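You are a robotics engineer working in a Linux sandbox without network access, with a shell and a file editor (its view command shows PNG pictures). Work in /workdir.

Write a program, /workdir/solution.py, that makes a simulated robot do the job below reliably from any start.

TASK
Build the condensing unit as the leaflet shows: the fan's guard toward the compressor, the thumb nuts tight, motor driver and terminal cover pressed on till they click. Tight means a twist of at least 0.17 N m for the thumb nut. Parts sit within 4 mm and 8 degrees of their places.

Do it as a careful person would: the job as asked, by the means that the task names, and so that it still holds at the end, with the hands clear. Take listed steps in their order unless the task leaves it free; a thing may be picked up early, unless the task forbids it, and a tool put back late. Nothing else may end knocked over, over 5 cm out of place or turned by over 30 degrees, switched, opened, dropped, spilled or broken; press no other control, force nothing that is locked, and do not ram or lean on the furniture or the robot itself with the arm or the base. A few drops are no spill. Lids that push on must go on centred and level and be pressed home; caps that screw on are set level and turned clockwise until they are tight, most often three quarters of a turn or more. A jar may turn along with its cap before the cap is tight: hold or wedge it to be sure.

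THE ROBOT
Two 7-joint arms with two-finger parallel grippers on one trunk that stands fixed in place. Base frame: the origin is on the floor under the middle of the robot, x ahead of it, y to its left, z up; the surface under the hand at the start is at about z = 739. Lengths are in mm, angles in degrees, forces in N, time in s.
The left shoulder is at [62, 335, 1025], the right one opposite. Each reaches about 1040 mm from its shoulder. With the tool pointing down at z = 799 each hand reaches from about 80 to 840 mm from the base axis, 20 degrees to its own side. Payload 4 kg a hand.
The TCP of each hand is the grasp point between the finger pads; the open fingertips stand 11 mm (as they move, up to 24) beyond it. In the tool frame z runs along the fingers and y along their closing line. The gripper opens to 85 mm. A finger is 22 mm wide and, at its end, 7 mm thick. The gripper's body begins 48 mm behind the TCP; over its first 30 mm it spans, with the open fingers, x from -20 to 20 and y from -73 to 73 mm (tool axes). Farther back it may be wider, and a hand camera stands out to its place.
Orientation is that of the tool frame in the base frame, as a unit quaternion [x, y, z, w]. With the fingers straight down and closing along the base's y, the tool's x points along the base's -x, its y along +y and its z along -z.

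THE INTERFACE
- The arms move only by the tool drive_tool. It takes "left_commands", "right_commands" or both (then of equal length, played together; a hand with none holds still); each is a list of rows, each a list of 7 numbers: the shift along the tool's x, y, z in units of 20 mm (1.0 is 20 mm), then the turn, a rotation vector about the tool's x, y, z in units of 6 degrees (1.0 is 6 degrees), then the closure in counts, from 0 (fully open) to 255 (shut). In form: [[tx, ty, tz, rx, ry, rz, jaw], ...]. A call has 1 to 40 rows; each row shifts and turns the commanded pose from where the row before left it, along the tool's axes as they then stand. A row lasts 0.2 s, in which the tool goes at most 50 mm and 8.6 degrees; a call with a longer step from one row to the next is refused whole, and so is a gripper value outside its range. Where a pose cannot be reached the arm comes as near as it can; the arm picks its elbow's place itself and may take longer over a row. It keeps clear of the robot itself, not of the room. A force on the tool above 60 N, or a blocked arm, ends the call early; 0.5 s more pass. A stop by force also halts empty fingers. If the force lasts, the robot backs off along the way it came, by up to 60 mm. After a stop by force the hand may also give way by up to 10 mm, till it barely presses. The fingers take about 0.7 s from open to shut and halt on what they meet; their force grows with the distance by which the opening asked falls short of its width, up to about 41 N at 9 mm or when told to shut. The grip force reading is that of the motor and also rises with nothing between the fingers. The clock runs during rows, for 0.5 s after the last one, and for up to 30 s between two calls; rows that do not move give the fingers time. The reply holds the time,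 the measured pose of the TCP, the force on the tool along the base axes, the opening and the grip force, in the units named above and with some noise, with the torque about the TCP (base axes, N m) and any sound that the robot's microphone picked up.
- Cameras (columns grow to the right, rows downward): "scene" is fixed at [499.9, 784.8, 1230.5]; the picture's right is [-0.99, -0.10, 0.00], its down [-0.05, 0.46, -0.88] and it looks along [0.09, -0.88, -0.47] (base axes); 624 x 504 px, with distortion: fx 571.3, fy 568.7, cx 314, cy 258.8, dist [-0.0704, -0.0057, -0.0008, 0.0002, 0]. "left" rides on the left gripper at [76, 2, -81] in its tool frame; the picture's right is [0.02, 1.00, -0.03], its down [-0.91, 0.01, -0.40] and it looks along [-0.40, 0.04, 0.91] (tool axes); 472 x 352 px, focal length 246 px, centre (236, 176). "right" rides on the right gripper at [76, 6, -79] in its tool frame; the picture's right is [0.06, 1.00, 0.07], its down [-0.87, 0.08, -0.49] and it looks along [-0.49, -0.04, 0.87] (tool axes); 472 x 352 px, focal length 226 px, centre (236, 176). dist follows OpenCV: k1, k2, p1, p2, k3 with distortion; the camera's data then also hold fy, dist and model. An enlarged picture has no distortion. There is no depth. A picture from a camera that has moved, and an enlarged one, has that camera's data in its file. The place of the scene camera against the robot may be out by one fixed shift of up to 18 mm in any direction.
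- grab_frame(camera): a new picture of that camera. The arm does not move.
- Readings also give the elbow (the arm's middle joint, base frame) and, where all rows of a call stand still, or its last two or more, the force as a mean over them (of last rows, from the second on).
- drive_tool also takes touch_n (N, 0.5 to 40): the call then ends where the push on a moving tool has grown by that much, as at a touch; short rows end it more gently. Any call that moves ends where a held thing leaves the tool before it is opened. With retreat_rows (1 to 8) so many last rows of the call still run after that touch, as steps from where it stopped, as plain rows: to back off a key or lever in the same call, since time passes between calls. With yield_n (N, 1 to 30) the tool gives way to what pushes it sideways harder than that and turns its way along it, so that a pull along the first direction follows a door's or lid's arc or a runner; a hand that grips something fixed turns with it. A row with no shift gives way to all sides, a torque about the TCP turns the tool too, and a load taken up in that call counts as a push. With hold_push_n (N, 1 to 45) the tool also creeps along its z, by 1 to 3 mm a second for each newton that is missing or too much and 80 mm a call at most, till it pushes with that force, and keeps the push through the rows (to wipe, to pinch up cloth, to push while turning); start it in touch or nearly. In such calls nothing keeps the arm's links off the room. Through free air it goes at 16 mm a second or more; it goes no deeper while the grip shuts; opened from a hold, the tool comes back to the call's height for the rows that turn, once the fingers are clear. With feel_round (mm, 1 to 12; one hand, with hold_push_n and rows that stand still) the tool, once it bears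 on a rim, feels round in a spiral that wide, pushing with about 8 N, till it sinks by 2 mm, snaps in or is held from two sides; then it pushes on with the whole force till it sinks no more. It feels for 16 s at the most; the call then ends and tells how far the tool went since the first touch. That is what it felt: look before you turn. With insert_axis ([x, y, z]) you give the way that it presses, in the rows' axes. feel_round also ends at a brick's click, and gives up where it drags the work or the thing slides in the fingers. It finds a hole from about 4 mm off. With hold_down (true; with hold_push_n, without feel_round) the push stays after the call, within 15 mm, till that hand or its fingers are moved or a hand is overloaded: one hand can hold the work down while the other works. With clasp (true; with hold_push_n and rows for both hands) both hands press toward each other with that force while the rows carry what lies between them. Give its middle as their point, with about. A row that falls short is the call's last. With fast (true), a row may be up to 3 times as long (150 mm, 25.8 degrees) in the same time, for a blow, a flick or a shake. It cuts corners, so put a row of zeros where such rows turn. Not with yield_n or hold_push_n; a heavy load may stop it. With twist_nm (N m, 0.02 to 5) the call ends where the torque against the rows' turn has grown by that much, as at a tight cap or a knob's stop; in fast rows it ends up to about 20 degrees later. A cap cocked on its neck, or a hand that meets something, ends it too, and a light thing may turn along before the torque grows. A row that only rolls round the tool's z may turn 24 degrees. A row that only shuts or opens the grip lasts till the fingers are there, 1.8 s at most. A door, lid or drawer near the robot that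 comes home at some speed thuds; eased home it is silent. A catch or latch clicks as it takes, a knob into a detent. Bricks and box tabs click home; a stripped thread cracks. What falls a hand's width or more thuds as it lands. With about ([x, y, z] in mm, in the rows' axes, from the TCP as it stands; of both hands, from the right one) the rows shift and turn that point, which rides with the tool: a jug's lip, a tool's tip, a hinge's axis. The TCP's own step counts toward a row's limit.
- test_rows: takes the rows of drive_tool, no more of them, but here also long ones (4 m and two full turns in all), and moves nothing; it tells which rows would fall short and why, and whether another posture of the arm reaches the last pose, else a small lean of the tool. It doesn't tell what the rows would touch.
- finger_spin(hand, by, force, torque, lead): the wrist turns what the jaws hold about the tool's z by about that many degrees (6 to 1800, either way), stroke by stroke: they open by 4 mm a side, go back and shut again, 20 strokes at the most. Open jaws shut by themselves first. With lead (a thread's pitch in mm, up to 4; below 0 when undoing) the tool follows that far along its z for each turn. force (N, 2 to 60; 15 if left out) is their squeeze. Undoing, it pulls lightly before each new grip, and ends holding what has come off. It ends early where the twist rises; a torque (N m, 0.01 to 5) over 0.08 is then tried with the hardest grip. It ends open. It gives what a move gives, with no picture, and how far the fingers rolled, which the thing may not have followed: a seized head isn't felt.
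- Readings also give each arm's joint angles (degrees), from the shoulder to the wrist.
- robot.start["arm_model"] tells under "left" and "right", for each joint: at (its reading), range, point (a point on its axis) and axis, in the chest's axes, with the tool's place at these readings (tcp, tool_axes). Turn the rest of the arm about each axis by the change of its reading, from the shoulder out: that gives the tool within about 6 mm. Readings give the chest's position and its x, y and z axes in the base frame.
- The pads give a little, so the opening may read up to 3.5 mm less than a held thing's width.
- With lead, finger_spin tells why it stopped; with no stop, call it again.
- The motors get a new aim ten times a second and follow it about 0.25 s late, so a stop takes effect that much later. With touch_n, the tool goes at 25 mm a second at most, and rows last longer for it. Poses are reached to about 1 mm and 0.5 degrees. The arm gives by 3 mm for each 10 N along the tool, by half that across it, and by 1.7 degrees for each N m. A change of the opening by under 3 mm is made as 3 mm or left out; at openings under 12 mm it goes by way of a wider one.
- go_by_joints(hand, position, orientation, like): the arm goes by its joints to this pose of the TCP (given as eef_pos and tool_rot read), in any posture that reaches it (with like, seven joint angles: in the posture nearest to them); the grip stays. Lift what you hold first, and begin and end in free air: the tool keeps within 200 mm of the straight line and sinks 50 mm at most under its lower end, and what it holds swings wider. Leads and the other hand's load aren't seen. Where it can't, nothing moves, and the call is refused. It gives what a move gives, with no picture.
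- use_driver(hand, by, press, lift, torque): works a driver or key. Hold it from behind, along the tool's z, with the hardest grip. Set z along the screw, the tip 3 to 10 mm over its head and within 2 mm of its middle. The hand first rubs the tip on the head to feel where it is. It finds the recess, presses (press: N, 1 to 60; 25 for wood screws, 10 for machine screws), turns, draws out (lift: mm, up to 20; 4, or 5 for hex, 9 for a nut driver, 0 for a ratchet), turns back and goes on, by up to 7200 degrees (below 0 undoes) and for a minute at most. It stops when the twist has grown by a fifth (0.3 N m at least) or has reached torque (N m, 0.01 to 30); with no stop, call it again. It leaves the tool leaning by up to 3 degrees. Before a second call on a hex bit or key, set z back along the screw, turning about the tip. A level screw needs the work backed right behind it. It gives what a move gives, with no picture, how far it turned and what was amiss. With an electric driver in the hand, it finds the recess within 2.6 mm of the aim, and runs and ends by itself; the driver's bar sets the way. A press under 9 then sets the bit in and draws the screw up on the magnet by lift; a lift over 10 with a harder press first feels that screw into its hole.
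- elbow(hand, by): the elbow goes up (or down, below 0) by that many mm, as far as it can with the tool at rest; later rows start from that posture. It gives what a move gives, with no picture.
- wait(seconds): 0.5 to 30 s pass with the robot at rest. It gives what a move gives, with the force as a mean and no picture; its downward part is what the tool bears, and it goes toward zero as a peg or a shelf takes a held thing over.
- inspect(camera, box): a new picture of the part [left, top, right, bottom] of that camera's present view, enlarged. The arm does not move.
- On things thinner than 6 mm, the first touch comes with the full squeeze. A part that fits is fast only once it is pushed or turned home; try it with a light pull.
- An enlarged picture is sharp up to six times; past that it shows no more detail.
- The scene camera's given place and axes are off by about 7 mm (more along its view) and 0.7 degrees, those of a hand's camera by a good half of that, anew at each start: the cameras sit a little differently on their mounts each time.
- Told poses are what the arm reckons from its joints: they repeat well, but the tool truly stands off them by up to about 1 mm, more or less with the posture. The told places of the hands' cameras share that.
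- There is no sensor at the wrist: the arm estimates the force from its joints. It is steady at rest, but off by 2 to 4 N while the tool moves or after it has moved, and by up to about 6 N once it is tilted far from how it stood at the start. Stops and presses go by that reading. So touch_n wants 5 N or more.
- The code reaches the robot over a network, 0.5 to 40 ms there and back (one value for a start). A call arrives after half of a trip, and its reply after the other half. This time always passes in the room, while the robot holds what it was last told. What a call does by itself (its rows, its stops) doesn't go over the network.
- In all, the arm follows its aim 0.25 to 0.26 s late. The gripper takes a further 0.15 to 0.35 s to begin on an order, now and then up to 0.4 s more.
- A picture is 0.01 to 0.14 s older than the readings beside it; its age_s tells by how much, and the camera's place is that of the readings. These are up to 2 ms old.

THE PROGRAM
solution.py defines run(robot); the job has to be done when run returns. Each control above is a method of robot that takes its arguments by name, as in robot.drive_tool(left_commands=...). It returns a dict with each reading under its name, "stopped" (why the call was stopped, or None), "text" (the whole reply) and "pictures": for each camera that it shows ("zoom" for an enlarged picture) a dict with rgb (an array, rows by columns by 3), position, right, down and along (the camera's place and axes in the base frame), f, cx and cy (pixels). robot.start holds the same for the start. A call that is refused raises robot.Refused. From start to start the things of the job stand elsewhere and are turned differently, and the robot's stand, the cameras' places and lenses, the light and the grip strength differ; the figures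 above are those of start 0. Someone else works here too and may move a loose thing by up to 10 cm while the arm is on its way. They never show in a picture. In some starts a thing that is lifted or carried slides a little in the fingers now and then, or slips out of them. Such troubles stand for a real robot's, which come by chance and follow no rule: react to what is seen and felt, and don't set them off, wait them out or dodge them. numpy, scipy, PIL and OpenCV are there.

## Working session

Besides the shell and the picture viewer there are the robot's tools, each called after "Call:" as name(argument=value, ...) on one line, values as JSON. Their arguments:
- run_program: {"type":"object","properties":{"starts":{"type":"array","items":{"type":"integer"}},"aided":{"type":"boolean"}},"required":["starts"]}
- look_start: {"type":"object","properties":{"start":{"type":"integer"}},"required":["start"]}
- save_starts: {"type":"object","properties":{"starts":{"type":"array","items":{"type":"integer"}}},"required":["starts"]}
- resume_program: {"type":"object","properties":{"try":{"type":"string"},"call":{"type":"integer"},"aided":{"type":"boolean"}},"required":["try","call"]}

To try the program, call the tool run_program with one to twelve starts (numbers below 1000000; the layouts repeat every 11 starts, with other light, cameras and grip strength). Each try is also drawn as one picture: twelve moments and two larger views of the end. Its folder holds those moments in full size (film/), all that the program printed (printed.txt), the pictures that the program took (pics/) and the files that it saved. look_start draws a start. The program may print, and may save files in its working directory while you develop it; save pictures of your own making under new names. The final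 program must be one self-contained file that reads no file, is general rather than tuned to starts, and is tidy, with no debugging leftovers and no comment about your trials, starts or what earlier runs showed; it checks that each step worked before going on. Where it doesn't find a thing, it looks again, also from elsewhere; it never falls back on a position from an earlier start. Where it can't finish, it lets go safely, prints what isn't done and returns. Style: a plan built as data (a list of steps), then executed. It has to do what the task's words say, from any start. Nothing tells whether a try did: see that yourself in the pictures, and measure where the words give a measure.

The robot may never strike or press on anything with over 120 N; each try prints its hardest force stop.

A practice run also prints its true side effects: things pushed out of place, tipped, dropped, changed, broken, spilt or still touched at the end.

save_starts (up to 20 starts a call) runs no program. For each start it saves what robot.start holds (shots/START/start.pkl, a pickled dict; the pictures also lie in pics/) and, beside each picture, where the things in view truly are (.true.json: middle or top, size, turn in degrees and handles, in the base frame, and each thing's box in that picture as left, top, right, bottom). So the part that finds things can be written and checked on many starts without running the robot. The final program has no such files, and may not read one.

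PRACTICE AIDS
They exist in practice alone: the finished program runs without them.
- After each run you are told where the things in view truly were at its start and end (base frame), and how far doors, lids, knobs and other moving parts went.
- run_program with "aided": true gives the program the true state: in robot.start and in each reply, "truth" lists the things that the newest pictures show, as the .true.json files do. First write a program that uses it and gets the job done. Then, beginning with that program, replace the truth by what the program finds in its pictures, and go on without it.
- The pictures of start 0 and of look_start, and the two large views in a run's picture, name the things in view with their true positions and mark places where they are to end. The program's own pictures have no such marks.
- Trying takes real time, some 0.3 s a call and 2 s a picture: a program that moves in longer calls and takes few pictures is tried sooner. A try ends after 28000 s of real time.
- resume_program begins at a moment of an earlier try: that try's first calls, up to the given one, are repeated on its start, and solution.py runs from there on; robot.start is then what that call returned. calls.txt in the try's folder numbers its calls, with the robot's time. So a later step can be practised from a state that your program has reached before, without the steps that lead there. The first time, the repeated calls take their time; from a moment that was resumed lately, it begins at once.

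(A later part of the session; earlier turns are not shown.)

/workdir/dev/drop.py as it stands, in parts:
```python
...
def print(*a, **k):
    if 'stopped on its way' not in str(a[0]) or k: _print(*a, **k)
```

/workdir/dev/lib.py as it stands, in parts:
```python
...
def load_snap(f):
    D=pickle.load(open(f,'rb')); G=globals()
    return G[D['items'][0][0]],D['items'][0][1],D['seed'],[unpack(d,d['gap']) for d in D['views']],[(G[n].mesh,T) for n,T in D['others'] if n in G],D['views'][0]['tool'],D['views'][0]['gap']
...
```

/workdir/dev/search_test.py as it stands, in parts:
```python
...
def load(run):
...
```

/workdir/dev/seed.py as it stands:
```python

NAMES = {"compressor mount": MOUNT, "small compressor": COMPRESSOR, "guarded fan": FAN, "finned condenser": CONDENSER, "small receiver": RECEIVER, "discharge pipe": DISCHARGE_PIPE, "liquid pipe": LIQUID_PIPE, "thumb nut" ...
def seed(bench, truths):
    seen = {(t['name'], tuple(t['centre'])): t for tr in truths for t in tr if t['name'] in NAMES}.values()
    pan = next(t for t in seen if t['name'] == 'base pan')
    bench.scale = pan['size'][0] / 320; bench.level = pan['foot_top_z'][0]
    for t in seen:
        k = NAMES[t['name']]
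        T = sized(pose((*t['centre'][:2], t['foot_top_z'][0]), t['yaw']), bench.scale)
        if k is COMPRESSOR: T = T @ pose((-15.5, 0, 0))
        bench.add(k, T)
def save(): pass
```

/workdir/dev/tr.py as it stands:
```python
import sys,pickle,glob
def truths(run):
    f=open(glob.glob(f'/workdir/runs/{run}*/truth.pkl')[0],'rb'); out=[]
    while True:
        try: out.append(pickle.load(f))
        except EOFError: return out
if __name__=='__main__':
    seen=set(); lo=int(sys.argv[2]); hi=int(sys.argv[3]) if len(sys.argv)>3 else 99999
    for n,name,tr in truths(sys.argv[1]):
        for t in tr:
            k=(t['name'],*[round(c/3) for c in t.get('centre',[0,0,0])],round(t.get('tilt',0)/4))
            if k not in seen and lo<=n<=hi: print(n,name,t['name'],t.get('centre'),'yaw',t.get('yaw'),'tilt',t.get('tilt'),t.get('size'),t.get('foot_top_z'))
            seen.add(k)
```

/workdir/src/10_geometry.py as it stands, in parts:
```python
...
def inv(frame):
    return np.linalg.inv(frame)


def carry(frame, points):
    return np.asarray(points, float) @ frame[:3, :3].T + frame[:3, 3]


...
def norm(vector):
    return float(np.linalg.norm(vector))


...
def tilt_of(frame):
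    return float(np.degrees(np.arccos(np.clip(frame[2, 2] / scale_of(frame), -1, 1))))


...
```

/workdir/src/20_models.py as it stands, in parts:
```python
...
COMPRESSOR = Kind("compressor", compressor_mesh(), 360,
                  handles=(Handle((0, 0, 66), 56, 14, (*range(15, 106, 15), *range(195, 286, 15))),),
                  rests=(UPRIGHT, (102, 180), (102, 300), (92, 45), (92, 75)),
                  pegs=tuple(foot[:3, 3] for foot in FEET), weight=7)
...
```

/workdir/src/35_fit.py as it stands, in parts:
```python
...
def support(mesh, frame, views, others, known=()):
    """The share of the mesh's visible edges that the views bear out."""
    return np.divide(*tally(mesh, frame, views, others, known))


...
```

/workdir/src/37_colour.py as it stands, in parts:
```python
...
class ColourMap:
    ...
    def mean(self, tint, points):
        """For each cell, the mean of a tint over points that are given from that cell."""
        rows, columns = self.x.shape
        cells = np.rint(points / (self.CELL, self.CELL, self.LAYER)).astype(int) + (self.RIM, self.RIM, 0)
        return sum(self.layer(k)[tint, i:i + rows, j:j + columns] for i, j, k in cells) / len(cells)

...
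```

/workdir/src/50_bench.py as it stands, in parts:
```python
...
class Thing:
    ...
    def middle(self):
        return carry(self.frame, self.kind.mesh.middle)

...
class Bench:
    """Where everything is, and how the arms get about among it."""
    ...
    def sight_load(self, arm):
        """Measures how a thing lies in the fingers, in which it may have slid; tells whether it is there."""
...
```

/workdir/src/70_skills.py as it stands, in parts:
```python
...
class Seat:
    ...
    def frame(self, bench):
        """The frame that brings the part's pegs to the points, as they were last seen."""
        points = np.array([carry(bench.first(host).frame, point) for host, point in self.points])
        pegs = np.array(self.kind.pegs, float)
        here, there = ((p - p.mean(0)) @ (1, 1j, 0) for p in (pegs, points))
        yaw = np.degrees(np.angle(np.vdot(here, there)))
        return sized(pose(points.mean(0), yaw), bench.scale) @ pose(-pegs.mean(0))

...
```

View /workdir/view/s.png

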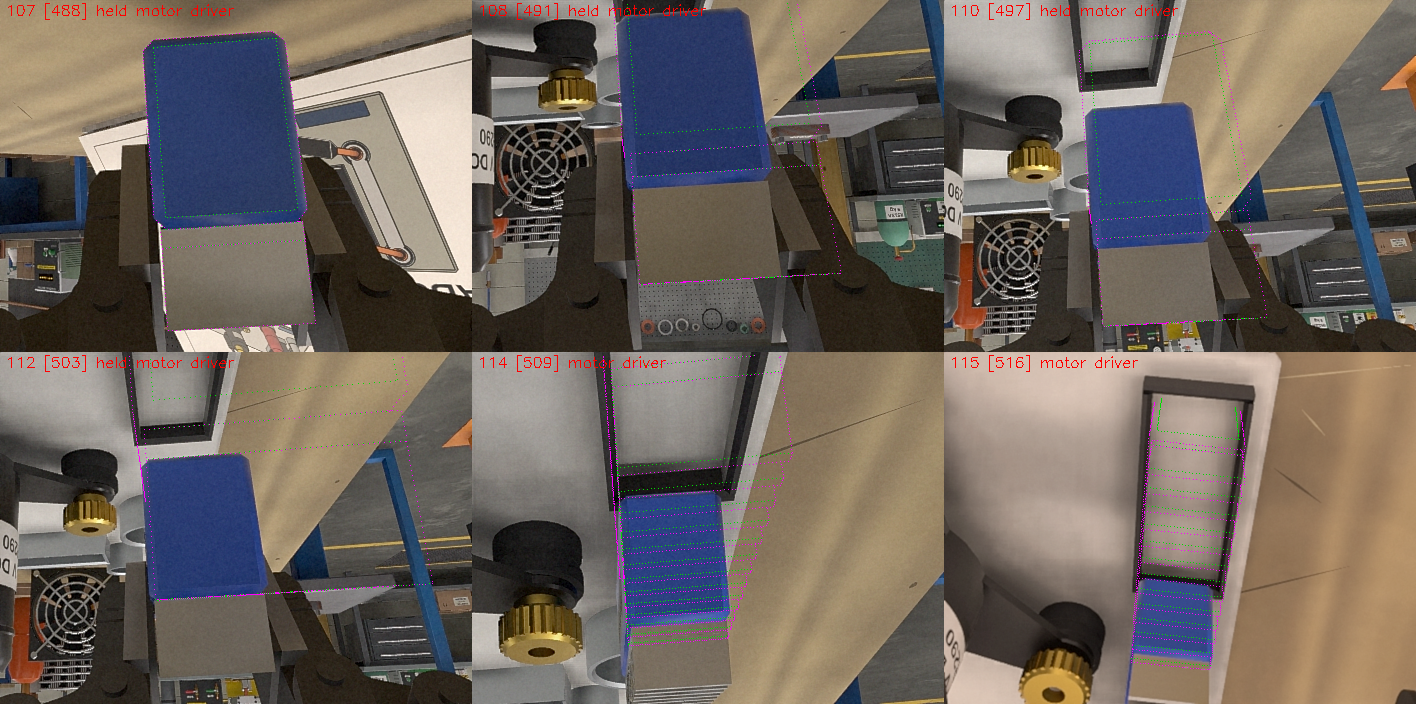

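```bash
cd /workdir && python3 dev/tr.py 038_start223 480 520 | grep driver; grep "examine motor driver \[[56][0-9][0-9]\. *[0-9]" runs/038_start223/dev.txt | cut -c1-170; python3 dev/snaps.py 038_start223 _530_ _899_ _1009_; cat src/30_view.py src/37_colour.py; grep -n "^DRIVER" -A8 src/20_models.py
```

```text
487 drive_tool motor driver [885.0, -189.0, 794.0] yaw -40.0 tilt 0 [65.0, 24.0, 46.0] [771.0, 818.0]
489 drive_tool motor driver [675.0, -60.0, 810.0] yaw 153.0 tilt 33 [65.0, 24.0, 46.0] [773.0, 847.0]
490 drive_tool motor driver [604.0, -4.0, 822.0] yaw 94.0 tilt 5 [65.0, 24.0, 46.0] [796.0, 848.0]
493 drive_tool motor driver [599.0, 58.0, 794.0] yaw 95.0 tilt 2 [65.0, 24.0, 46.0] [770.0, 819.0]
494 drive_tool motor driver [600.0, 58.0, 788.0] yaw 94.0 tilt 2 [65.0, 24.0, 46.0] [763.0, 812.0]
496 drive_tool motor driver [602.0, 27.0, 828.0] yaw 95.0 tilt 2 [65.0, 24.0, 46.0] [803.0, 852.0]
498 inspect motor driver [601.0, 27.0, 828.0] yaw 95.0 tilt 2 [65.0, 24.0, 46.0] [803.0, 852.0]
505 drive_tool motor driver [598.0, 86.0, 815.0] yaw 94.0 tilt 7 [65.0, 24.0, 46.0] [788.0, 842.0]
506 drive_tool motor driver [598.0, 86.0, 797.0] yaw 95.0 tilt 7 [65.0, 24.0, 46.0] [770.0, 824.0]
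507 drive_tool motor driver [598.0, 90.0, 784.0] yaw 92.0 tilt 7 [65.0, 24.0, 46.0] [757.0, 812.0]
[530] examine motor driver [603.8   24.26 779.54] -> motor driver [600.29  60.34 781.42] tilt 82.49 bottom 0.0 support 0.49
[899] examine motor driver [590.   130.   769.54] -> motor driver [597.94  97.53 791.83] tilt 5.8 bottom 19.3 support 0.6
[1009] examine motor driver [590.   130.   769.54] -> motor driver [597.94  91.97 788.62] tilt 16.2 bottom 11.13 support 0.59


# ---------------------------------------------------------------- pictures

class View:
    """A picture, its camera's frame, and the (mesh, frame) pairs that rode in front of that camera."""

    def __init__(self, picture, correction=np.eye(4), covers=()):
        frame = pose(picture["position"])
        axes = np.array([picture["right"], picture["down"], picture["along"]]).T
        frame[:3, :3] = Rotation.from_matrix(axes).as_matrix()
        self.frame = frame @ correction
        self.f = picture["f"]
        self.centre = np.array([picture["cx"], picture["cy"]]) - 0.5
        self.rgb = np.asarray(picture["rgb"], np.float32)
        self.size = np.array(self.rgb.shape[1::-1])
        self.covers = list(covers)
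        self.maps = {}
        self.gap = getattr(View, "last", 85)  # DEV

    @property
    def eye(self):
        return self.frame[:3, 3]

    def depth(self, points):
        return np.maximum((points - self.eye) @ self.frame[:3, 2], 1.0)

    def project(self, points):
        local = (points - self.eye) @ self.frame[:3, :3]
        return self.centre + self.f * local[..., :2] / np.maximum(local[..., 2:], 1.0)

    def rays(self, pixels):
        flat = (np.asarray(pixels, float) - self.centre) / self.f
        return flat @ self.frame[:3, :2].T + self.frame[:3, 2]

    def on_level(self, pixels, z):
        rays = self.rays(pixels)
        return self.eye + rays * (z - self.eye[2]) / np.minimum(rays[..., 2:], -1e-3)

    def brightness(self, points):
        pixels = self.project(points)[None].astype(np.float32)
        return cv2.remap(self.rgb, pixels, None, cv2.INTER_LINEAR)[0].mean(1)

    def holds(self, pixels, border=3):
        return ((pixels >= border) & (pixels <= self.size - 1 - border)).all(-1)

    def shows(self, points, solids):
        shown = self.holds(self.project(points))
        for mesh, frame in [*solids, *self.covers]:
            back = inv(frame)
            shown[shown] = ~mesh.hides(carry(back, self.eye), carry(back, points[shown]))
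        return shown

    def trace(self, mesh, frame, others=(), spacing=5.0):
        """The visible edge points of a mesh: own coordinates, normals in the picture, silhouette or not."""
        step = spacing * self.depth(carry(frame, mesh.middle)) / self.f
        edges, share, rim = mesh.outline(carry(inv(frame), self.eye), max(step, 0.4))
        start, end = mesh.edges[edges].transpose(1, 0, 2)
        local = start + (end - start) * share[:, None]
        points = carry(frame, local)
        way = self.project(carry(frame, local + 0.1 * unit(end - start))) - self.project(points)
        keep = self.shows(points, [(mesh, frame), *others])
        keep &= np.linalg.norm(way, axis=1) > 0.02 * self.f / self.depth(points)
        self.traced = edges[keep], share[keep]  # DEV
        return local[keep], unit(way[keep])[:, ::-1] * [1, -1], rim[keep]

    def steps(self, pixels, normals, reach):
        """The colour steps along each normal: their offsets (px) and heights, 0 where there is none."""
        offsets = np.arange(-reach - 2, reach + 3)
        line = pixels[:, None] + offsets[:, None] * normals[:, None]
        aside = normals[:, None, ::-1] * [1, -1]
        profile = sum(cv2.remap(self.rgb, (line + k * aside).astype(np.float32), None, cv2.INTER_LINEAR,
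                                borderMode=cv2.BORDER_REPLICATE) for k in (-2, -1, 0, 1, 2)) / 5
        slope = np.linalg.norm(profile[:, 2:] - profile[:, :-2], axis=2)
        before, here, after = slope[:, :-2], slope[:, 1:-1], slope[:, 2:]
        peak = (here >= before) & (here > after)
        shift = 0.5 * (before - after) / np.minimum(before - 2 * here + after, -1e-6)
        return offsets[2:-2] + shift * peak, here * peak / (40 + profile[:, 2:-2].mean(2)) * 140

    def match(self, points, normals, doubt):
        """Pairs edge points with steps about `doubt` mm away: planes through the eye, and their weights."""
        pixels = self.project(points)
        spread = np.maximum(doubt * self.f / self.depth(points), 1.0)[:, None]
        offsets, heights = self.steps(pixels, normals, int(min(2.5 * spread.max(), 60)) + 1)
        trust = np.maximum(heights - 7, 0) / (heights + 25)
        best = np.arange(len(points)), (trust * np.exp(-0.5 * (offsets / spread) ** 2)).argmax(1)
        found = pixels + offsets[best][:, None] * normals
        planes = unit(np.cross(self.rays(found), self.rays(found + normals[:, ::-1] * [1, -1])))
        return planes, trust[best]

    def edge_map(self, blur):
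        """For eight directions, how clear an edge lies within about `blur` px of each pixel."""
        blur = int(np.clip(round(blur), 1, 12))
        if blur not in self.maps:
            smooth = cv2.GaussianBlur(self.rgb, (0, 0), 0.8)
            gx, gy = (cv2.Sobel(smooth, -1, *d) / 4 for d in ((1, 0), (0, 1)))
            xx, yy, xy = (gx * gx).sum(2), (gy * gy).sum(2), (gx * gy).sum(2)
            height = np.sqrt(xx + yy) / (40 + smooth.mean(2)) * 140
            trust = np.maximum(height - 6, 0) / (height + 30)
            double = np.arctan2(2 * xy, xx - yy)
            disc = cv2.getStructuringElement(cv2.MORPH_ELLIPSE, (blur | 1, blur | 1))
            layers = [trust * np.maximum(np.cos(double - k * np.float32(np.pi / 4)), 0) ** 3 for k in range(8)]
            layers = np.array([cv2.GaussianBlur(cv2.dilate(layer, disc), (0, 0), blur / 2) for layer in layers])
            self.maps[blur] = (layers - 0.7 * layers.mean(0)).astype(np.float16)
        return self.maps[blur]


# ---------------------------------------------------------------- searching by colour

TINTS = {"black": 0, "white": 1, "grey": 1, "red": 2, "blue": 3, "yellow": 4, "copper": 4, "wood": 5}


def ramp(values, low, high):
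    return np.clip((values - low) / (high - low), 0, 1)


def covered(view, solids, colours=tuple(TINTS)):
    """The pixels that lie on or beside the solids' faces of these colours."""
    mask = np.zeros(view.rgb.shape[:2], np.uint8)
    for mesh, frame in solids:
        for quad in view.project(carry(frame, mesh.quads[np.isin(mesh.colours, colours)])):
            cv2.fillConvexPoly(mask, np.rint(quad).astype(np.int32), 1)
    return cv2.dilate(mask, np.ones((5, 5), np.uint8)) > 0


def tints(view, level):
    """How well each pixel fits each of the TINTS, judged against the wood of the bench; last, whether it counts."""
    rgb = cv2.GaussianBlur(view.rgb, (0, 0), 0.6)
    hue, saturation, value = cv2.split(cv2.cvtColor(rgb / 255, cv2.COLOR_RGB2HSV))
    free = ~covered(view, view.covers)
    chroma = saturation * value * (free & (hue < 75) & (saturation > 0.2) & (value > 0.35))
    wood = chroma > 0.5 * np.percentile(chroma, 95)
    light, depth = (np.median(x[wood]) for x in (value, saturation)) if wood.mean() > 0.02 else (0.8, 0.4)
    black = ramp(value / light, 0.7, 0.5) * ramp(saturation * value / (depth * light), 0.5, 0.3)
    white = ramp(saturation / depth, 0.7, 0.45) * ramp(value / light, 0.5, 0.8)
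    red = ramp(np.abs(wrap(hue)), 22, 14) * ramp(saturation, 0.5, 0.65) * (1 - black)
    blue = ramp(np.abs(hue - 225), 45, 30) * ramp(saturation, 0.15, 0.35)
    window = int(60 * view.f / (view.eye[2] - level)) | 1
    ratios = np.log((rgb + 20) / (cv2.medianBlur(view.rgb.astype(np.uint8), min(window, 99)) + 20.0))
    odd = ramp(np.maximum(np.ptp(ratios, axis=2), ratios.mean(2)), 0.1, 0.25) * (1 - np.maximum(black, blue))
    wood = ramp(saturation / depth, 0.35, 0.6) * (1 - np.max([black, red, blue], 0))
    return (np.dstack([black, white, red, blue, odd, wood * (1 - 0.4 * odd), free]) * free[..., None]).astype("f4")


class ColourMap:
    """The colours that several views show in layers over the bench, without the things that are known."""
    CELL, LAYER, RIM = 5.0, 10.0, 48

    def __init__(self, views, level, low, high):
        self.views, self.level, self.low = views, level, np.asarray(low, float)
        self.x, self.y = np.meshgrid(*(np.arange(a, b, self.CELL) for a, b in zip(low, high)), indexing="ij")
        self.maps = [tints(view, level) for view in views]
        self.layers = {}
        self.trim()

    def trim(self):
        """Drops the pixels that lie off the bench, which is the outline of the wide patches of wood."""
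        wood = (self.mean(TINTS["wood"], np.zeros((1, 3))) > 0.5).astype(np.uint8)
        _, patches, stats, _ = cv2.connectedComponentsWithStats(cv2.erode(wood, np.ones((7, 7), np.uint8)))
        areas = np.r_[0, stats[1:, cv2.CC_STAT_AREA]]
        if areas.any():
            outline = cv2.convexHull(cv2.findNonZero((areas > areas.max() / 8)[patches].astype(np.uint8)))
            top = cv2.fillConvexPoly(np.zeros_like(wood), outline, 1)
            for view, maps in zip(self.views, self.maps):
                points = view.on_level(np.dstack(np.meshgrid(*map(np.arange, view.size))), self.level)
                cells = (points[..., 1::-1] - self.low[::-1]) / self.CELL
                maps *= cv2.remap(top, cells.astype("f4"), None, cv2.INTER_NEAREST)[..., None]
        self.layers = {}

    def near(self, places, radius):
        """The cells that lie near any of the places."""
        return np.any([np.hypot(self.x - x, self.y - y) < radius for x, y, _ in places], axis=0)

    def blank(self, solids):
        """Lets the solids' own colours count as bare bench."""
        for view, maps in zip(self.views, self.maps):
            known = covered(view, solids)
            maps[known, TINTS["yellow"]] *= 1 - maps[known, TINTS["white"]]
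            for colour, tint in TINTS.items():
                maps[covered(view, solids, [colour]), tint] = 0
            maps[known, 5] = 0.8 * (maps[known, 6] - maps[known, :5].max(1))
        self.layers = {}

    def layer(self, k):
        """Each tint as a mean over the views; wood, which shows that a place is empty, as their most."""
        if k not in self.layers:
            points = np.dstack([self.x, self.y, np.full_like(self.x, self.level + k * self.LAYER)])
            sums, wood = 0, 0
            for view, maps in zip(self.views, self.maps):
                seen = cv2.remap(maps, view.project(points).astype("f4"), None, cv2.INTER_LINEAR)
                sums = sums + seen * unit(view.eye - points)[..., 2:].astype("f4") ** 3
                wood = np.maximum(wood, seen[..., 5])
            shares = np.dstack([sums[..., :5] / (sums[..., 6:] + 0.02), wood]).transpose(2, 0, 1)
            self.layers[k] = np.pad(shares, [(0, 0), (self.RIM, self.RIM), (self.RIM, self.RIM)])
        return self.layers[k]

    def mean(self, tint, points):
        """For each cell, the mean of a tint over points that are given from that cell."""
        rows, columns = self.x.shape
        cells = np.rint(points / (self.CELL, self.CELL, self.LAYER)).astype(int) + (self.RIM, self.RIM, 0)
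        return sum(self.layer(k)[tint, i:i + rows, j:j + columns] for i, j, k in cells) / len(cells)

    @staticmethod
    def probes(mesh, stance):
        """What a part shows from above, as (tint, points, weight); last the wood round it."""
        points, faces = mesh.scatter(1500)
        eyes = carry(inv(stance), [(0, 0, 500), (250, 0, 500), (-250, 0, 500), (0, 250, 500), (0, -250, 500)])
        weights = sum(np.maximum(mesh.normals[faces] @ unit(eye), 0) * ~mesh.hides(eye, points) for eye in eyes)
        points, colours = carry(stance, points), np.array([TINTS[name] for name in mesh.colours[faces]])
        probes, steps = [], (np.arange(24) + 0.5) / 24
        for tint in set(colours[weights > 0]):
            shares = np.cumsum(weights * (colours == tint)) / weights.sum()
            probes.append((tint, points[np.searchsorted(shares, steps * shares[-1])], shares[-1] ** 0.7))
        wider = (points[:, None, :2] + lathe([(9, 0)], "", sides=8)[0][0, :, :2]).reshape(-1, 2)
        hull = cv2.convexHull(wider.astype("f4"))[:, 0]
        hull = np.r_[hull, hull[:1]]
        along = np.r_[0, np.cumsum(np.linalg.norm(np.diff(hull, axis=0), axis=1))]
        rim = [np.interp(steps * along[-1], along, column) for column in hull.T]
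        return probes + [(TINTS["wood"], np.c_[rim[0], rim[1], np.full(24, points[:, 2].mean())], 1.5)]

    def candidates(self, kind, stance, count, odds=1.0):
        """The frames in which a part's colours fit best, as (score, frame); the odds weigh the cells."""
        probes = self.probes(kind.mesh, stance)
        radius = np.linalg.norm(probes[-1][1][:, :2], axis=1).max()
        yaws = np.arange(0, kind.period_in(stance) or 1, np.clip(900 // radius, 6, 30))
        scores = np.ones((len(yaws), *self.x.shape), "f4")
        for (score, yaw), (tint, points, weight) in itertools.product(zip(scores, yaws), probes):
            score *= (0.1 + 0.9 * self.mean(tint, carry(pose(yaw=yaw), points))) ** np.float32(weight)
        best, found = (scores.max(0) * odds).astype("f4"), []
        for _ in range(count):
            i, j = np.unravel_index(best.argmax(), best.shape)
            at = (self.x[i, j], self.y[i, j], self.level)
            found.append((best[i, j], pose(at, yaws[scores[:, i, j].argmax()]) @ stance))
            cv2.circle(best, (int(j), int(i)), int(max(radius / 3, 20) / self.CELL), 0, -1)
        return found
144:DRIVER = Kind("motor driver", driver_mesh(), 180,
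145-              handles=(Handle((0, 0, 30), 26, 14), Handle((0, 0, 22), 70, 9, (90,))),
146-              rests=(UPRIGHT, ON_SIDE, (90, 90), UPSIDE_DOWN), pegs=((-35, 0, 0), (35, 0, 0)))
147-FAN = Kind("fan", Mesh(block(12.5, 46, 0, 92, "black")), 360,
148-           handles=(Handle((0, 0, 78), 25, 18, (90, 270)),),
149-           rests=(UPRIGHT, ON_SIDE), pegs=((0, -46, 0), (0, 46, 0)), flip=90)
150-RECEIVER = Kind("receiver", receiver_mesh(), 0, handles=(Handle((0, 0, 84), 40, 12),), rests=(UPRIGHT, ON_SIDE))
151-CONDENSER = Kind("condenser", condenser_mesh(), 180,
152-                 handles=(Handle((0, 0, 107), 18, 12, (90,)),
```

View /workdir/view/s.png

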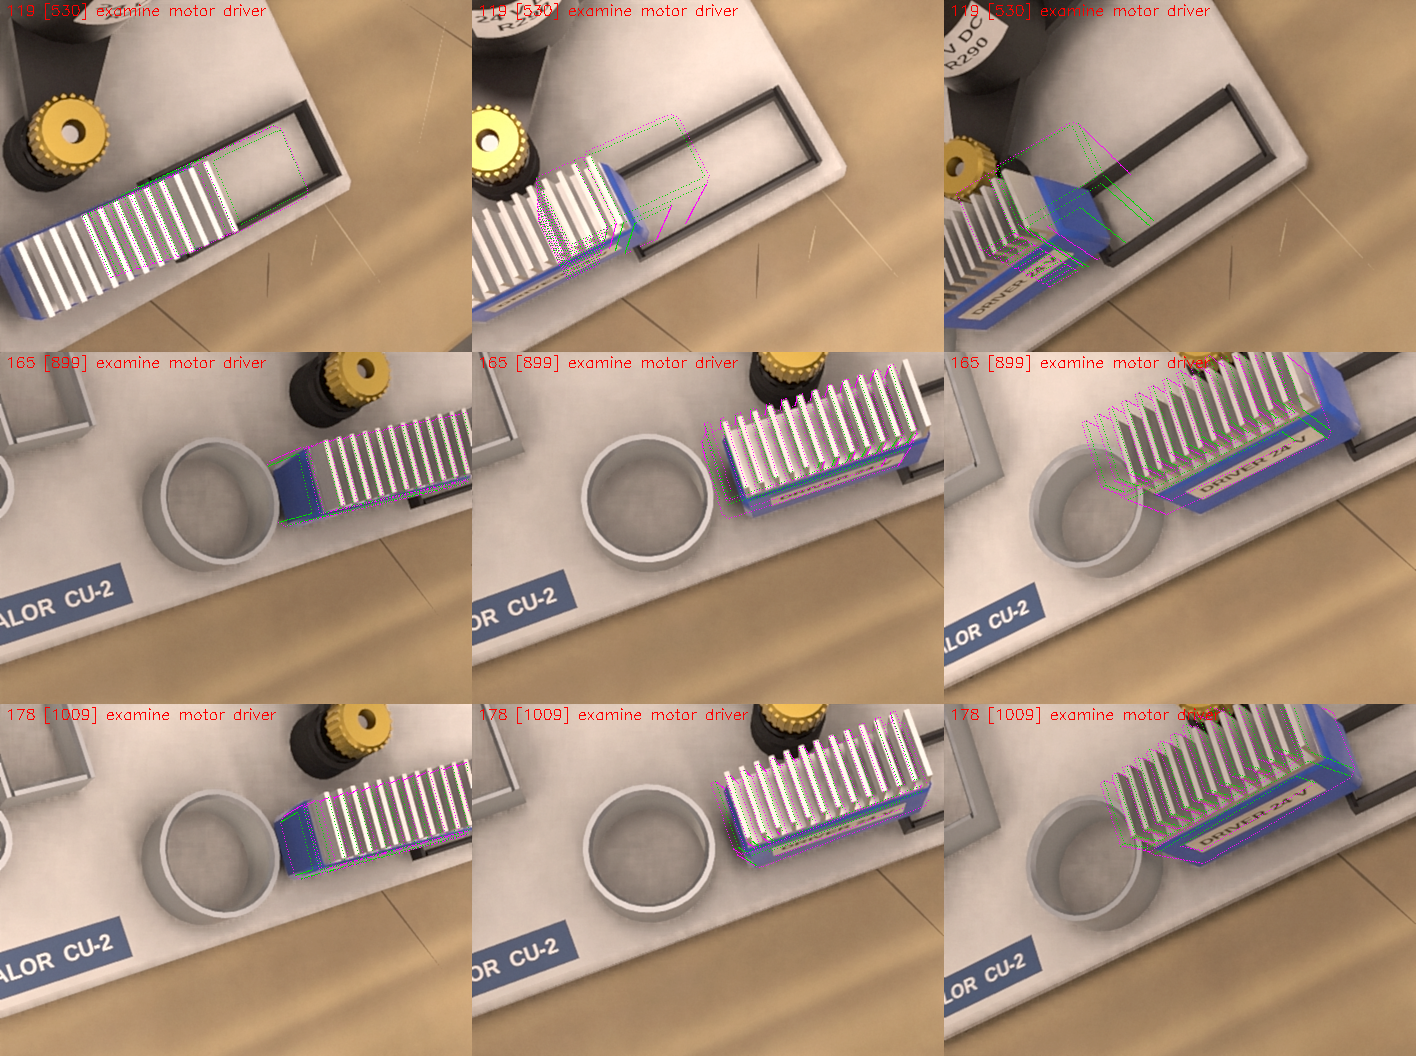

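```bash
cd /workdir && cat dev/ex_test.py; sed -n '/^class Mesh/,/^def lathe/p' src/10_geometry.py; sed -n '/^def driver_mesh/,/^def /p' src/20_models.py; ls runs/03*/snaps/*examine*.png | wc -l;  ls runs/03[38]*/snaps/*held*.png | wc -l
```

```text
exec(open('/workdir/dev/lib.py').read())
sys.path.insert(0,'/workdir/dev')
from tr import truths
from multiprocessing import Pool
cv2.setNumThreads(1)
def dev(*a): pass
def one(p):
    run=p.split('/')[-3]; n,call=map(int,os.path.basename(p).split('_')[:2])
    D=pickle.load(open(os.path.dirname(p)+f'/{n:03d}.pkl','rb'))
    kind,T,seed_,views,others,tool,gap=load_snap(os.path.dirname(p)+f'/{n:03d}.pkl')
    S=pickle.load(open(sorted(glob.glob(f'/workdir/runs/{run}/states/*.pkl'),key=os.path.getsize)[-1],'rb'))
    b=Bench.__new__(Bench); b.level,b.scale=S[1],S[2]; b.things=[Thing(globals()[k],F) for k,F in D['others']]
    tr=[t for c,_,ts in truths(run) if call-6<=c<=call+12 for t in ts][::1]
    place=carry(seed_,kind.mesh.middle)
    frames=[raised(seed_,-drop) for drop in np.arange(0,min(kind.bottom(seed_)-b.level+4,90),9)]
    t0=time.time()
    share,F,k=choose(b,kind,place,frames,views)
    mine=[t for t in tr if any(t['name'].endswith(r.name) for r in rivals(kind)) and all(norm(t['centre']-x.middle)>9 for x in b.things) and norm((t['centre']-place)[:2])<60]
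    t=min(mine,key=lambda t:norm(t['centre']-carry(F,k.mesh.middle)),default=None)
    if share>0.62:
        tl=min(abs(tilt_of(F@u)-t['tilt']) for u in k.turns) if t else 0
        res='ok' if t and t['name'].endswith(k.name) and norm(t['centre']-carry(F,k.mesh.middle))<(5 if k in SMALL else 14) and tl<12 else 'WRONG'
    else: res='miss' if t and norm((t['centre']-place)[:2])<28 else 'none'
    return res,f"{res} {run} {n} {k.name} {share:.2f} tilt {tilt_of(F):.0f} bot {k.bottom(F)-b.level:.0f} | {t and (t['name'],np.round(t['centre']-carry(F,k.mesh.middle)),t['tilt'],round(norm((t['centre']-place)[:2])))} {time.time()-t0:.0f}s"
if 'choose' not in globals():
    def choose(bench,kind,place,frames,views):
        return max(((*work_out(bench, rival, place, frames, views), rival) for rival in rivals(kind) if lacking(bench, rival)), key=itemgetter(0))
if __name__=='__main__':
    ps=sorted(p for pat in sys.argv[1:] for p in glob.glob(f'/workdir/runs/{pat}'))
    R=Pool(2).map(one,ps,1)
    print(Counter(r[0] for r in R)); print('\n'.join(r[1] for r in R if r[0] in ('WRONG','miss')))
    open('/workdir/dev/ex_last.txt','w').write('\n'.join(r[1] for r in R))
class Mesh:
    """Coloured four-sided faces and the edges between them, made from lofts."""

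    def __init__(self, *lofts):
        quads, colours, edges, sides = [], [], [], []
        for rings, colour in lofts:
            bands, count = len(rings) - 1, rings.shape[1]
            names = colour.split()
            ahead = np.roll(rings, -1, 1)
            index = len(colours) + np.arange(bands * count).reshape(bands, count)
            quads.append(np.stack([rings[:-1], ahead[:-1], ahead[1:], rings[1:]], 2).reshape(-1, 4, 3))
            colours += [names[min(band, len(names) - 1)] for band in range(bands) for _ in range(count)]
            edges += [np.stack([rings[:-1], rings[1:]], 2), np.stack([rings[1:-1], ahead[1:-1]], 2)]
            sides += [np.stack([index, np.roll(index, 1, 1)], 2), np.stack([index[:-1], index[1:]], 2)]
        self.quads = q = np.concatenate(quads)
        self.colours = np.array(colours)
        self.edges = np.concatenate([e.reshape(-1, 2, 3) for e in edges])
        self.sides = np.concatenate([s.reshape(-1, 2) for s in sides])
        spans = np.cross(q[:, 2] - q[:, 0], q[:, 3] - q[:, 1]) / 2
        self.normals, self.areas, self.centres = unit(spans), np.linalg.norm(spans, axis=1), q.mean(1)
        one, other = self.sides.T
        bent = (self.normals[one] * self.normals[other]).sum(1) < 0.8
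        self.creased = bent | (self.colours[one] != self.colours[other])
        self.low, self.high = q.min((0, 1)), q.max((0, 1))
        self.corners = np.array(list(itertools.product(*zip(self.low, self.high))))
        self.middle = (self.low + self.high) / 2

    def facing(self, eye):
        return ((eye - self.centres) * self.normals).sum(1) > 0

    def scatter(self, count):
        """Points spread over the surface, and the faces that they lie on."""
        faces = np.searchsorted(np.cumsum(self.areas), (np.arange(count) + 0.5) / count * self.areas.sum())
        u, v = ((np.arange(count)[:, None] * step + 0.5) % 1 for step in (0.7548777, 0.5698403))
        a, b, c, d = self.quads[faces].transpose(1, 0, 2)
        return (a + u * (b - a)) * (1 - v) + (d + u * (c - d)) * v, faces

    def hides(self, eye, points, margin=0.4):
        """Which points lie behind the surface as seen from the eye."""
        hidden = np.zeros(len(points), bool)
        rays = points - eye
        with np.errstate(divide="ignore", invalid="ignore"):
            spans = np.sort([(self.low - eye) / rays, (self.high - eye) / rays], axis=0)
        near = np.flatnonzero(np.maximum(spans[0].max(1), 0) < np.minimum(spans[1].min(1), 1))
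        front = self.facing(eye)
        if len(near) and front.any():
            quads, normals, ways = self.quads[front] - eye, self.normals[front], unit(rays[near])
            walls = unit(np.cross(np.roll(quads, -1, 1), quads)).astype(np.float32)
            inside = np.ones((len(near), len(quads)), bool)
            for k in range(4):
                inside &= ways.astype(np.float32) @ walls[:, k].T >= -1e-7
            ray, face = np.nonzero(inside)
            depth = (quads[face, 0] * normals[face]).sum(1) / np.minimum((ways[ray] * normals[face]).sum(1), -1e-9)
            hidden[near[ray[depth < np.linalg.norm(rays[near[ray]], axis=1) - margin]]] = True
        return hidden

    def outline(self, eye, spacing):
        """Evenly spaced places (edge, share of its length) on the creases and the silhouette."""
        one, other = self.facing(eye)[self.sides.T]
        edges = np.flatnonzero((one != other) | (self.creased & one))
        lengths = np.linalg.norm(np.diff(self.edges[edges], axis=1)[:, 0], axis=1)
        ends = np.cumsum(lengths)
        along = np.arange(spacing / 2, lengths.sum(), spacing)
        k = np.searchsorted(ends, along)
        return edges[k], 1 - (ends[k] - along) / lengths[k], (one != other)[edges[k]]
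def driver_mesh():
    fins = [block(0.85, 12, 37, 50, "grey", pose((x, 0, 0))) for x in np.linspace(-32, 32, 13)]
    return Mesh(bevelled(35, 13, 34, 2, "blue"), block(33, 12, 34, 37, "grey"),
                block(25, 13.1, 13.8, 27.2, "white"), *fins)


def condenser_mesh():
153
624
```

```bash
cd /workdir && cp -r src /tmp/src_038 && cat > dev/held_test.py <<'E'
exec(open('/workdir/dev/lib.py').read())
sys.path.insert(0,'/workdir/dev')
from tr import truths
from multiprocessing import Pool
from types import SimpleNamespace as NS
cv2.setNumThreads(1)
def dev(*a): pass
TR=lru_cache(None)(truths)
def one(p):
    run=p.split('/')[-3]; n,call=map(int,os.path.basename(p).split('_')[:2])
    D=pickle.load(open(os.path.dirname(p)+f'/{n:03d}.pkl','rb'))
    kind,T,seed_,views,others,tool,gap=load_snap(os.path.dirname(p)+f'/{n:03d}.pkl')
    b=Bench.__new__(Bench); b.things=[Thing(globals()[k],F) for k,F in D['others']]
    th=Thing(kind,seed_); vs=list(views); S=[]
    arm=NS(load=th,tool=tool,gap=gap,hold=inv(tool)@seed_,look=lambda *a:vs.pop(0),take=lambda t:None)
    t0=time.time(); ok=b.sight_load(arm); dt=time.time()-t0
    tr=[t for c,_,ts in TR(run) if call-2<=c<=call for t in ts if t['name'].endswith(kind.name)]
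    mid=carry(th.frame,(15.5,0,kind.mesh.middle[2])) if kind is COMPRESSOR else th.middle
    t=min(tr[::-1],key=lambda t:norm(t['centre']-mid),default=None)
    return dict(run=run,n=n,call=call,kind=kind.name,ok=ok,share=support(kind.mesh,th.frame,views,others),err=t and (t['centre']-mid),dtilt=t and min(abs(tilt_of(th.frame@u)-t['tilt']) for u in kind.turns),dt=dt,frame=th.frame,moved=np.abs(carry(th.frame,kind.mesh.corners)-carry(T,kind.mesh.corners)).max())
if __name__=='__main__':
    ps=sorted(p for pat in sys.argv[2:] for p in glob.glob(f'/workdir/runs/{pat}') if os.path.exists(os.path.dirname(p)+'/../truth.pkl'))
    R=Pool(2).map(one,ps,4); pickle.dump(R,open(f'/workdir/dev/held_{sys.argv[1]}.pkl','wb'))
    for k in sorted({r['kind'] for r in R}):
        X=[r for r in R if r['kind']==k and r['err'] is not None]
        print(k,len(X),'share',np.percentile([r['share'] for r in X],[0,10,50]),'err',np.percentile([norm(r['err']) for r in X],[50,90,100]),'tilt',np.percentile([r['dtilt'] for r in X],[50,90,100]),'t',round(np.mean([r['dt'] for r in X]),1))
    for r in R:
        if not r['ok'] or r['err'] is not None and (norm(r['err'])>3.5 or r['dtilt']>3.5): print('  ',r['run'],r['n'],r['call'],r['kind'],r['ok'],round(r['share'],2),r['err'],r['dtilt'] and round(r['dtilt'],1))
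E
OMP_NUM_THREADS=1 OPENBLAS_NUM_THREADS=1 timeout 570 python3 dev/held_test.py old '03[38]*/snaps/*held*.png'
```

```text
compressor 41 share [0.77 0.8  0.85] err [0.95 1.45 1.9 ] tilt [0.23 0.44 0.82] t 0.6
condenser 36 share [0.72 0.85 0.91] err [0.75 1.21 2.31] tilt [0.22 0.65 1.44] t 0.5
discharge pipe 54 share [0.9  0.93 0.96] err [0.92 1.56 2.38] tilt [0.46 0.81 1.45] t 0.5
fan 50 share [0.86 0.92 0.94] err [0.69 2.86 3.54] tilt [0.26 3.46 3.87] t 0.3
liquid pipe 54 share [0.92 0.94 0.97] err [1.11 1.58 2.1 ] tilt [0.44 0.82 1.2 ] t 0.5
motor driver 41 share [0.74 0.86 0.95] err [ 0.73  1.47 60.74] tilt [0.19 0.69 7.3 ] t 1.6
mount 116 share [0.83 0.87 0.93] err [0.8  1.49 1.92] tilt [0.35 0.78 0.87] t 0.4
receiver 42 share [0.76 0.92 0.96] err [0.71 1.05 1.62] tilt [0.24 0.74 5.14] t 0.3
terminal cover 38 share [0.88 0.9  0.94] err [0.9  1.39 1.54] tilt [0.29 0.52 0.61] t 0.5
thumb nut 152 share [0.   0.85 0.89] err [1.   2.55 3.82] tilt [0.42 1.19 2.25] t 0.5
   033_start204 53 182 thumb nut True 0.92 [ 0.48 -2.78 -2.58] 0.7
   033_start204 105 440 fan True 0.93 [-1.28 -2.95 -0.57] 3.9
   033_start204 109 452 fan True 0.91 [-1.23 -3.31  0.18] 3.5
   033_start204 111 458 fan True 0.92 [-0.72 -2.51  0.24] 3.5
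   033_start204 119 482 fan True 0.93 [-0.48 -2.69 -0.2 ] 3.7
   033_start204 121 488 fan True 0.94 [-0.58 -2.48 -0.37] 3.6
   033_start205 52 198 thumb nut False 0.0 [-0.73  0.48 -0.04] 0.6
   038_start220 45 160 thumb nut True 0.88 [-1.56 -0.53 -3.25] 1.6
   038_start220 49 172 thumb nut True 0.86 [-1.8  -0.74 -2.94] 0.5
   038_start220 164 697 receiver True 0.76 [ 0.43 -0.18 -0.07] 5.1
   038_start220 165 700 receiver True 0.82 [-0.34  0.09 -0.13] 4.0
   038_start223 108 491 motor driver True 0.86 [-2.16 26.69  1.55] 2.0
   038_start223 110 497 motor driver True 0.74 [-1.57 26.7  -0.9 ] 1.6
   038_start223 112 503 motor driver True 0.8 [-4.56 59.84  9.37] 7.3
```

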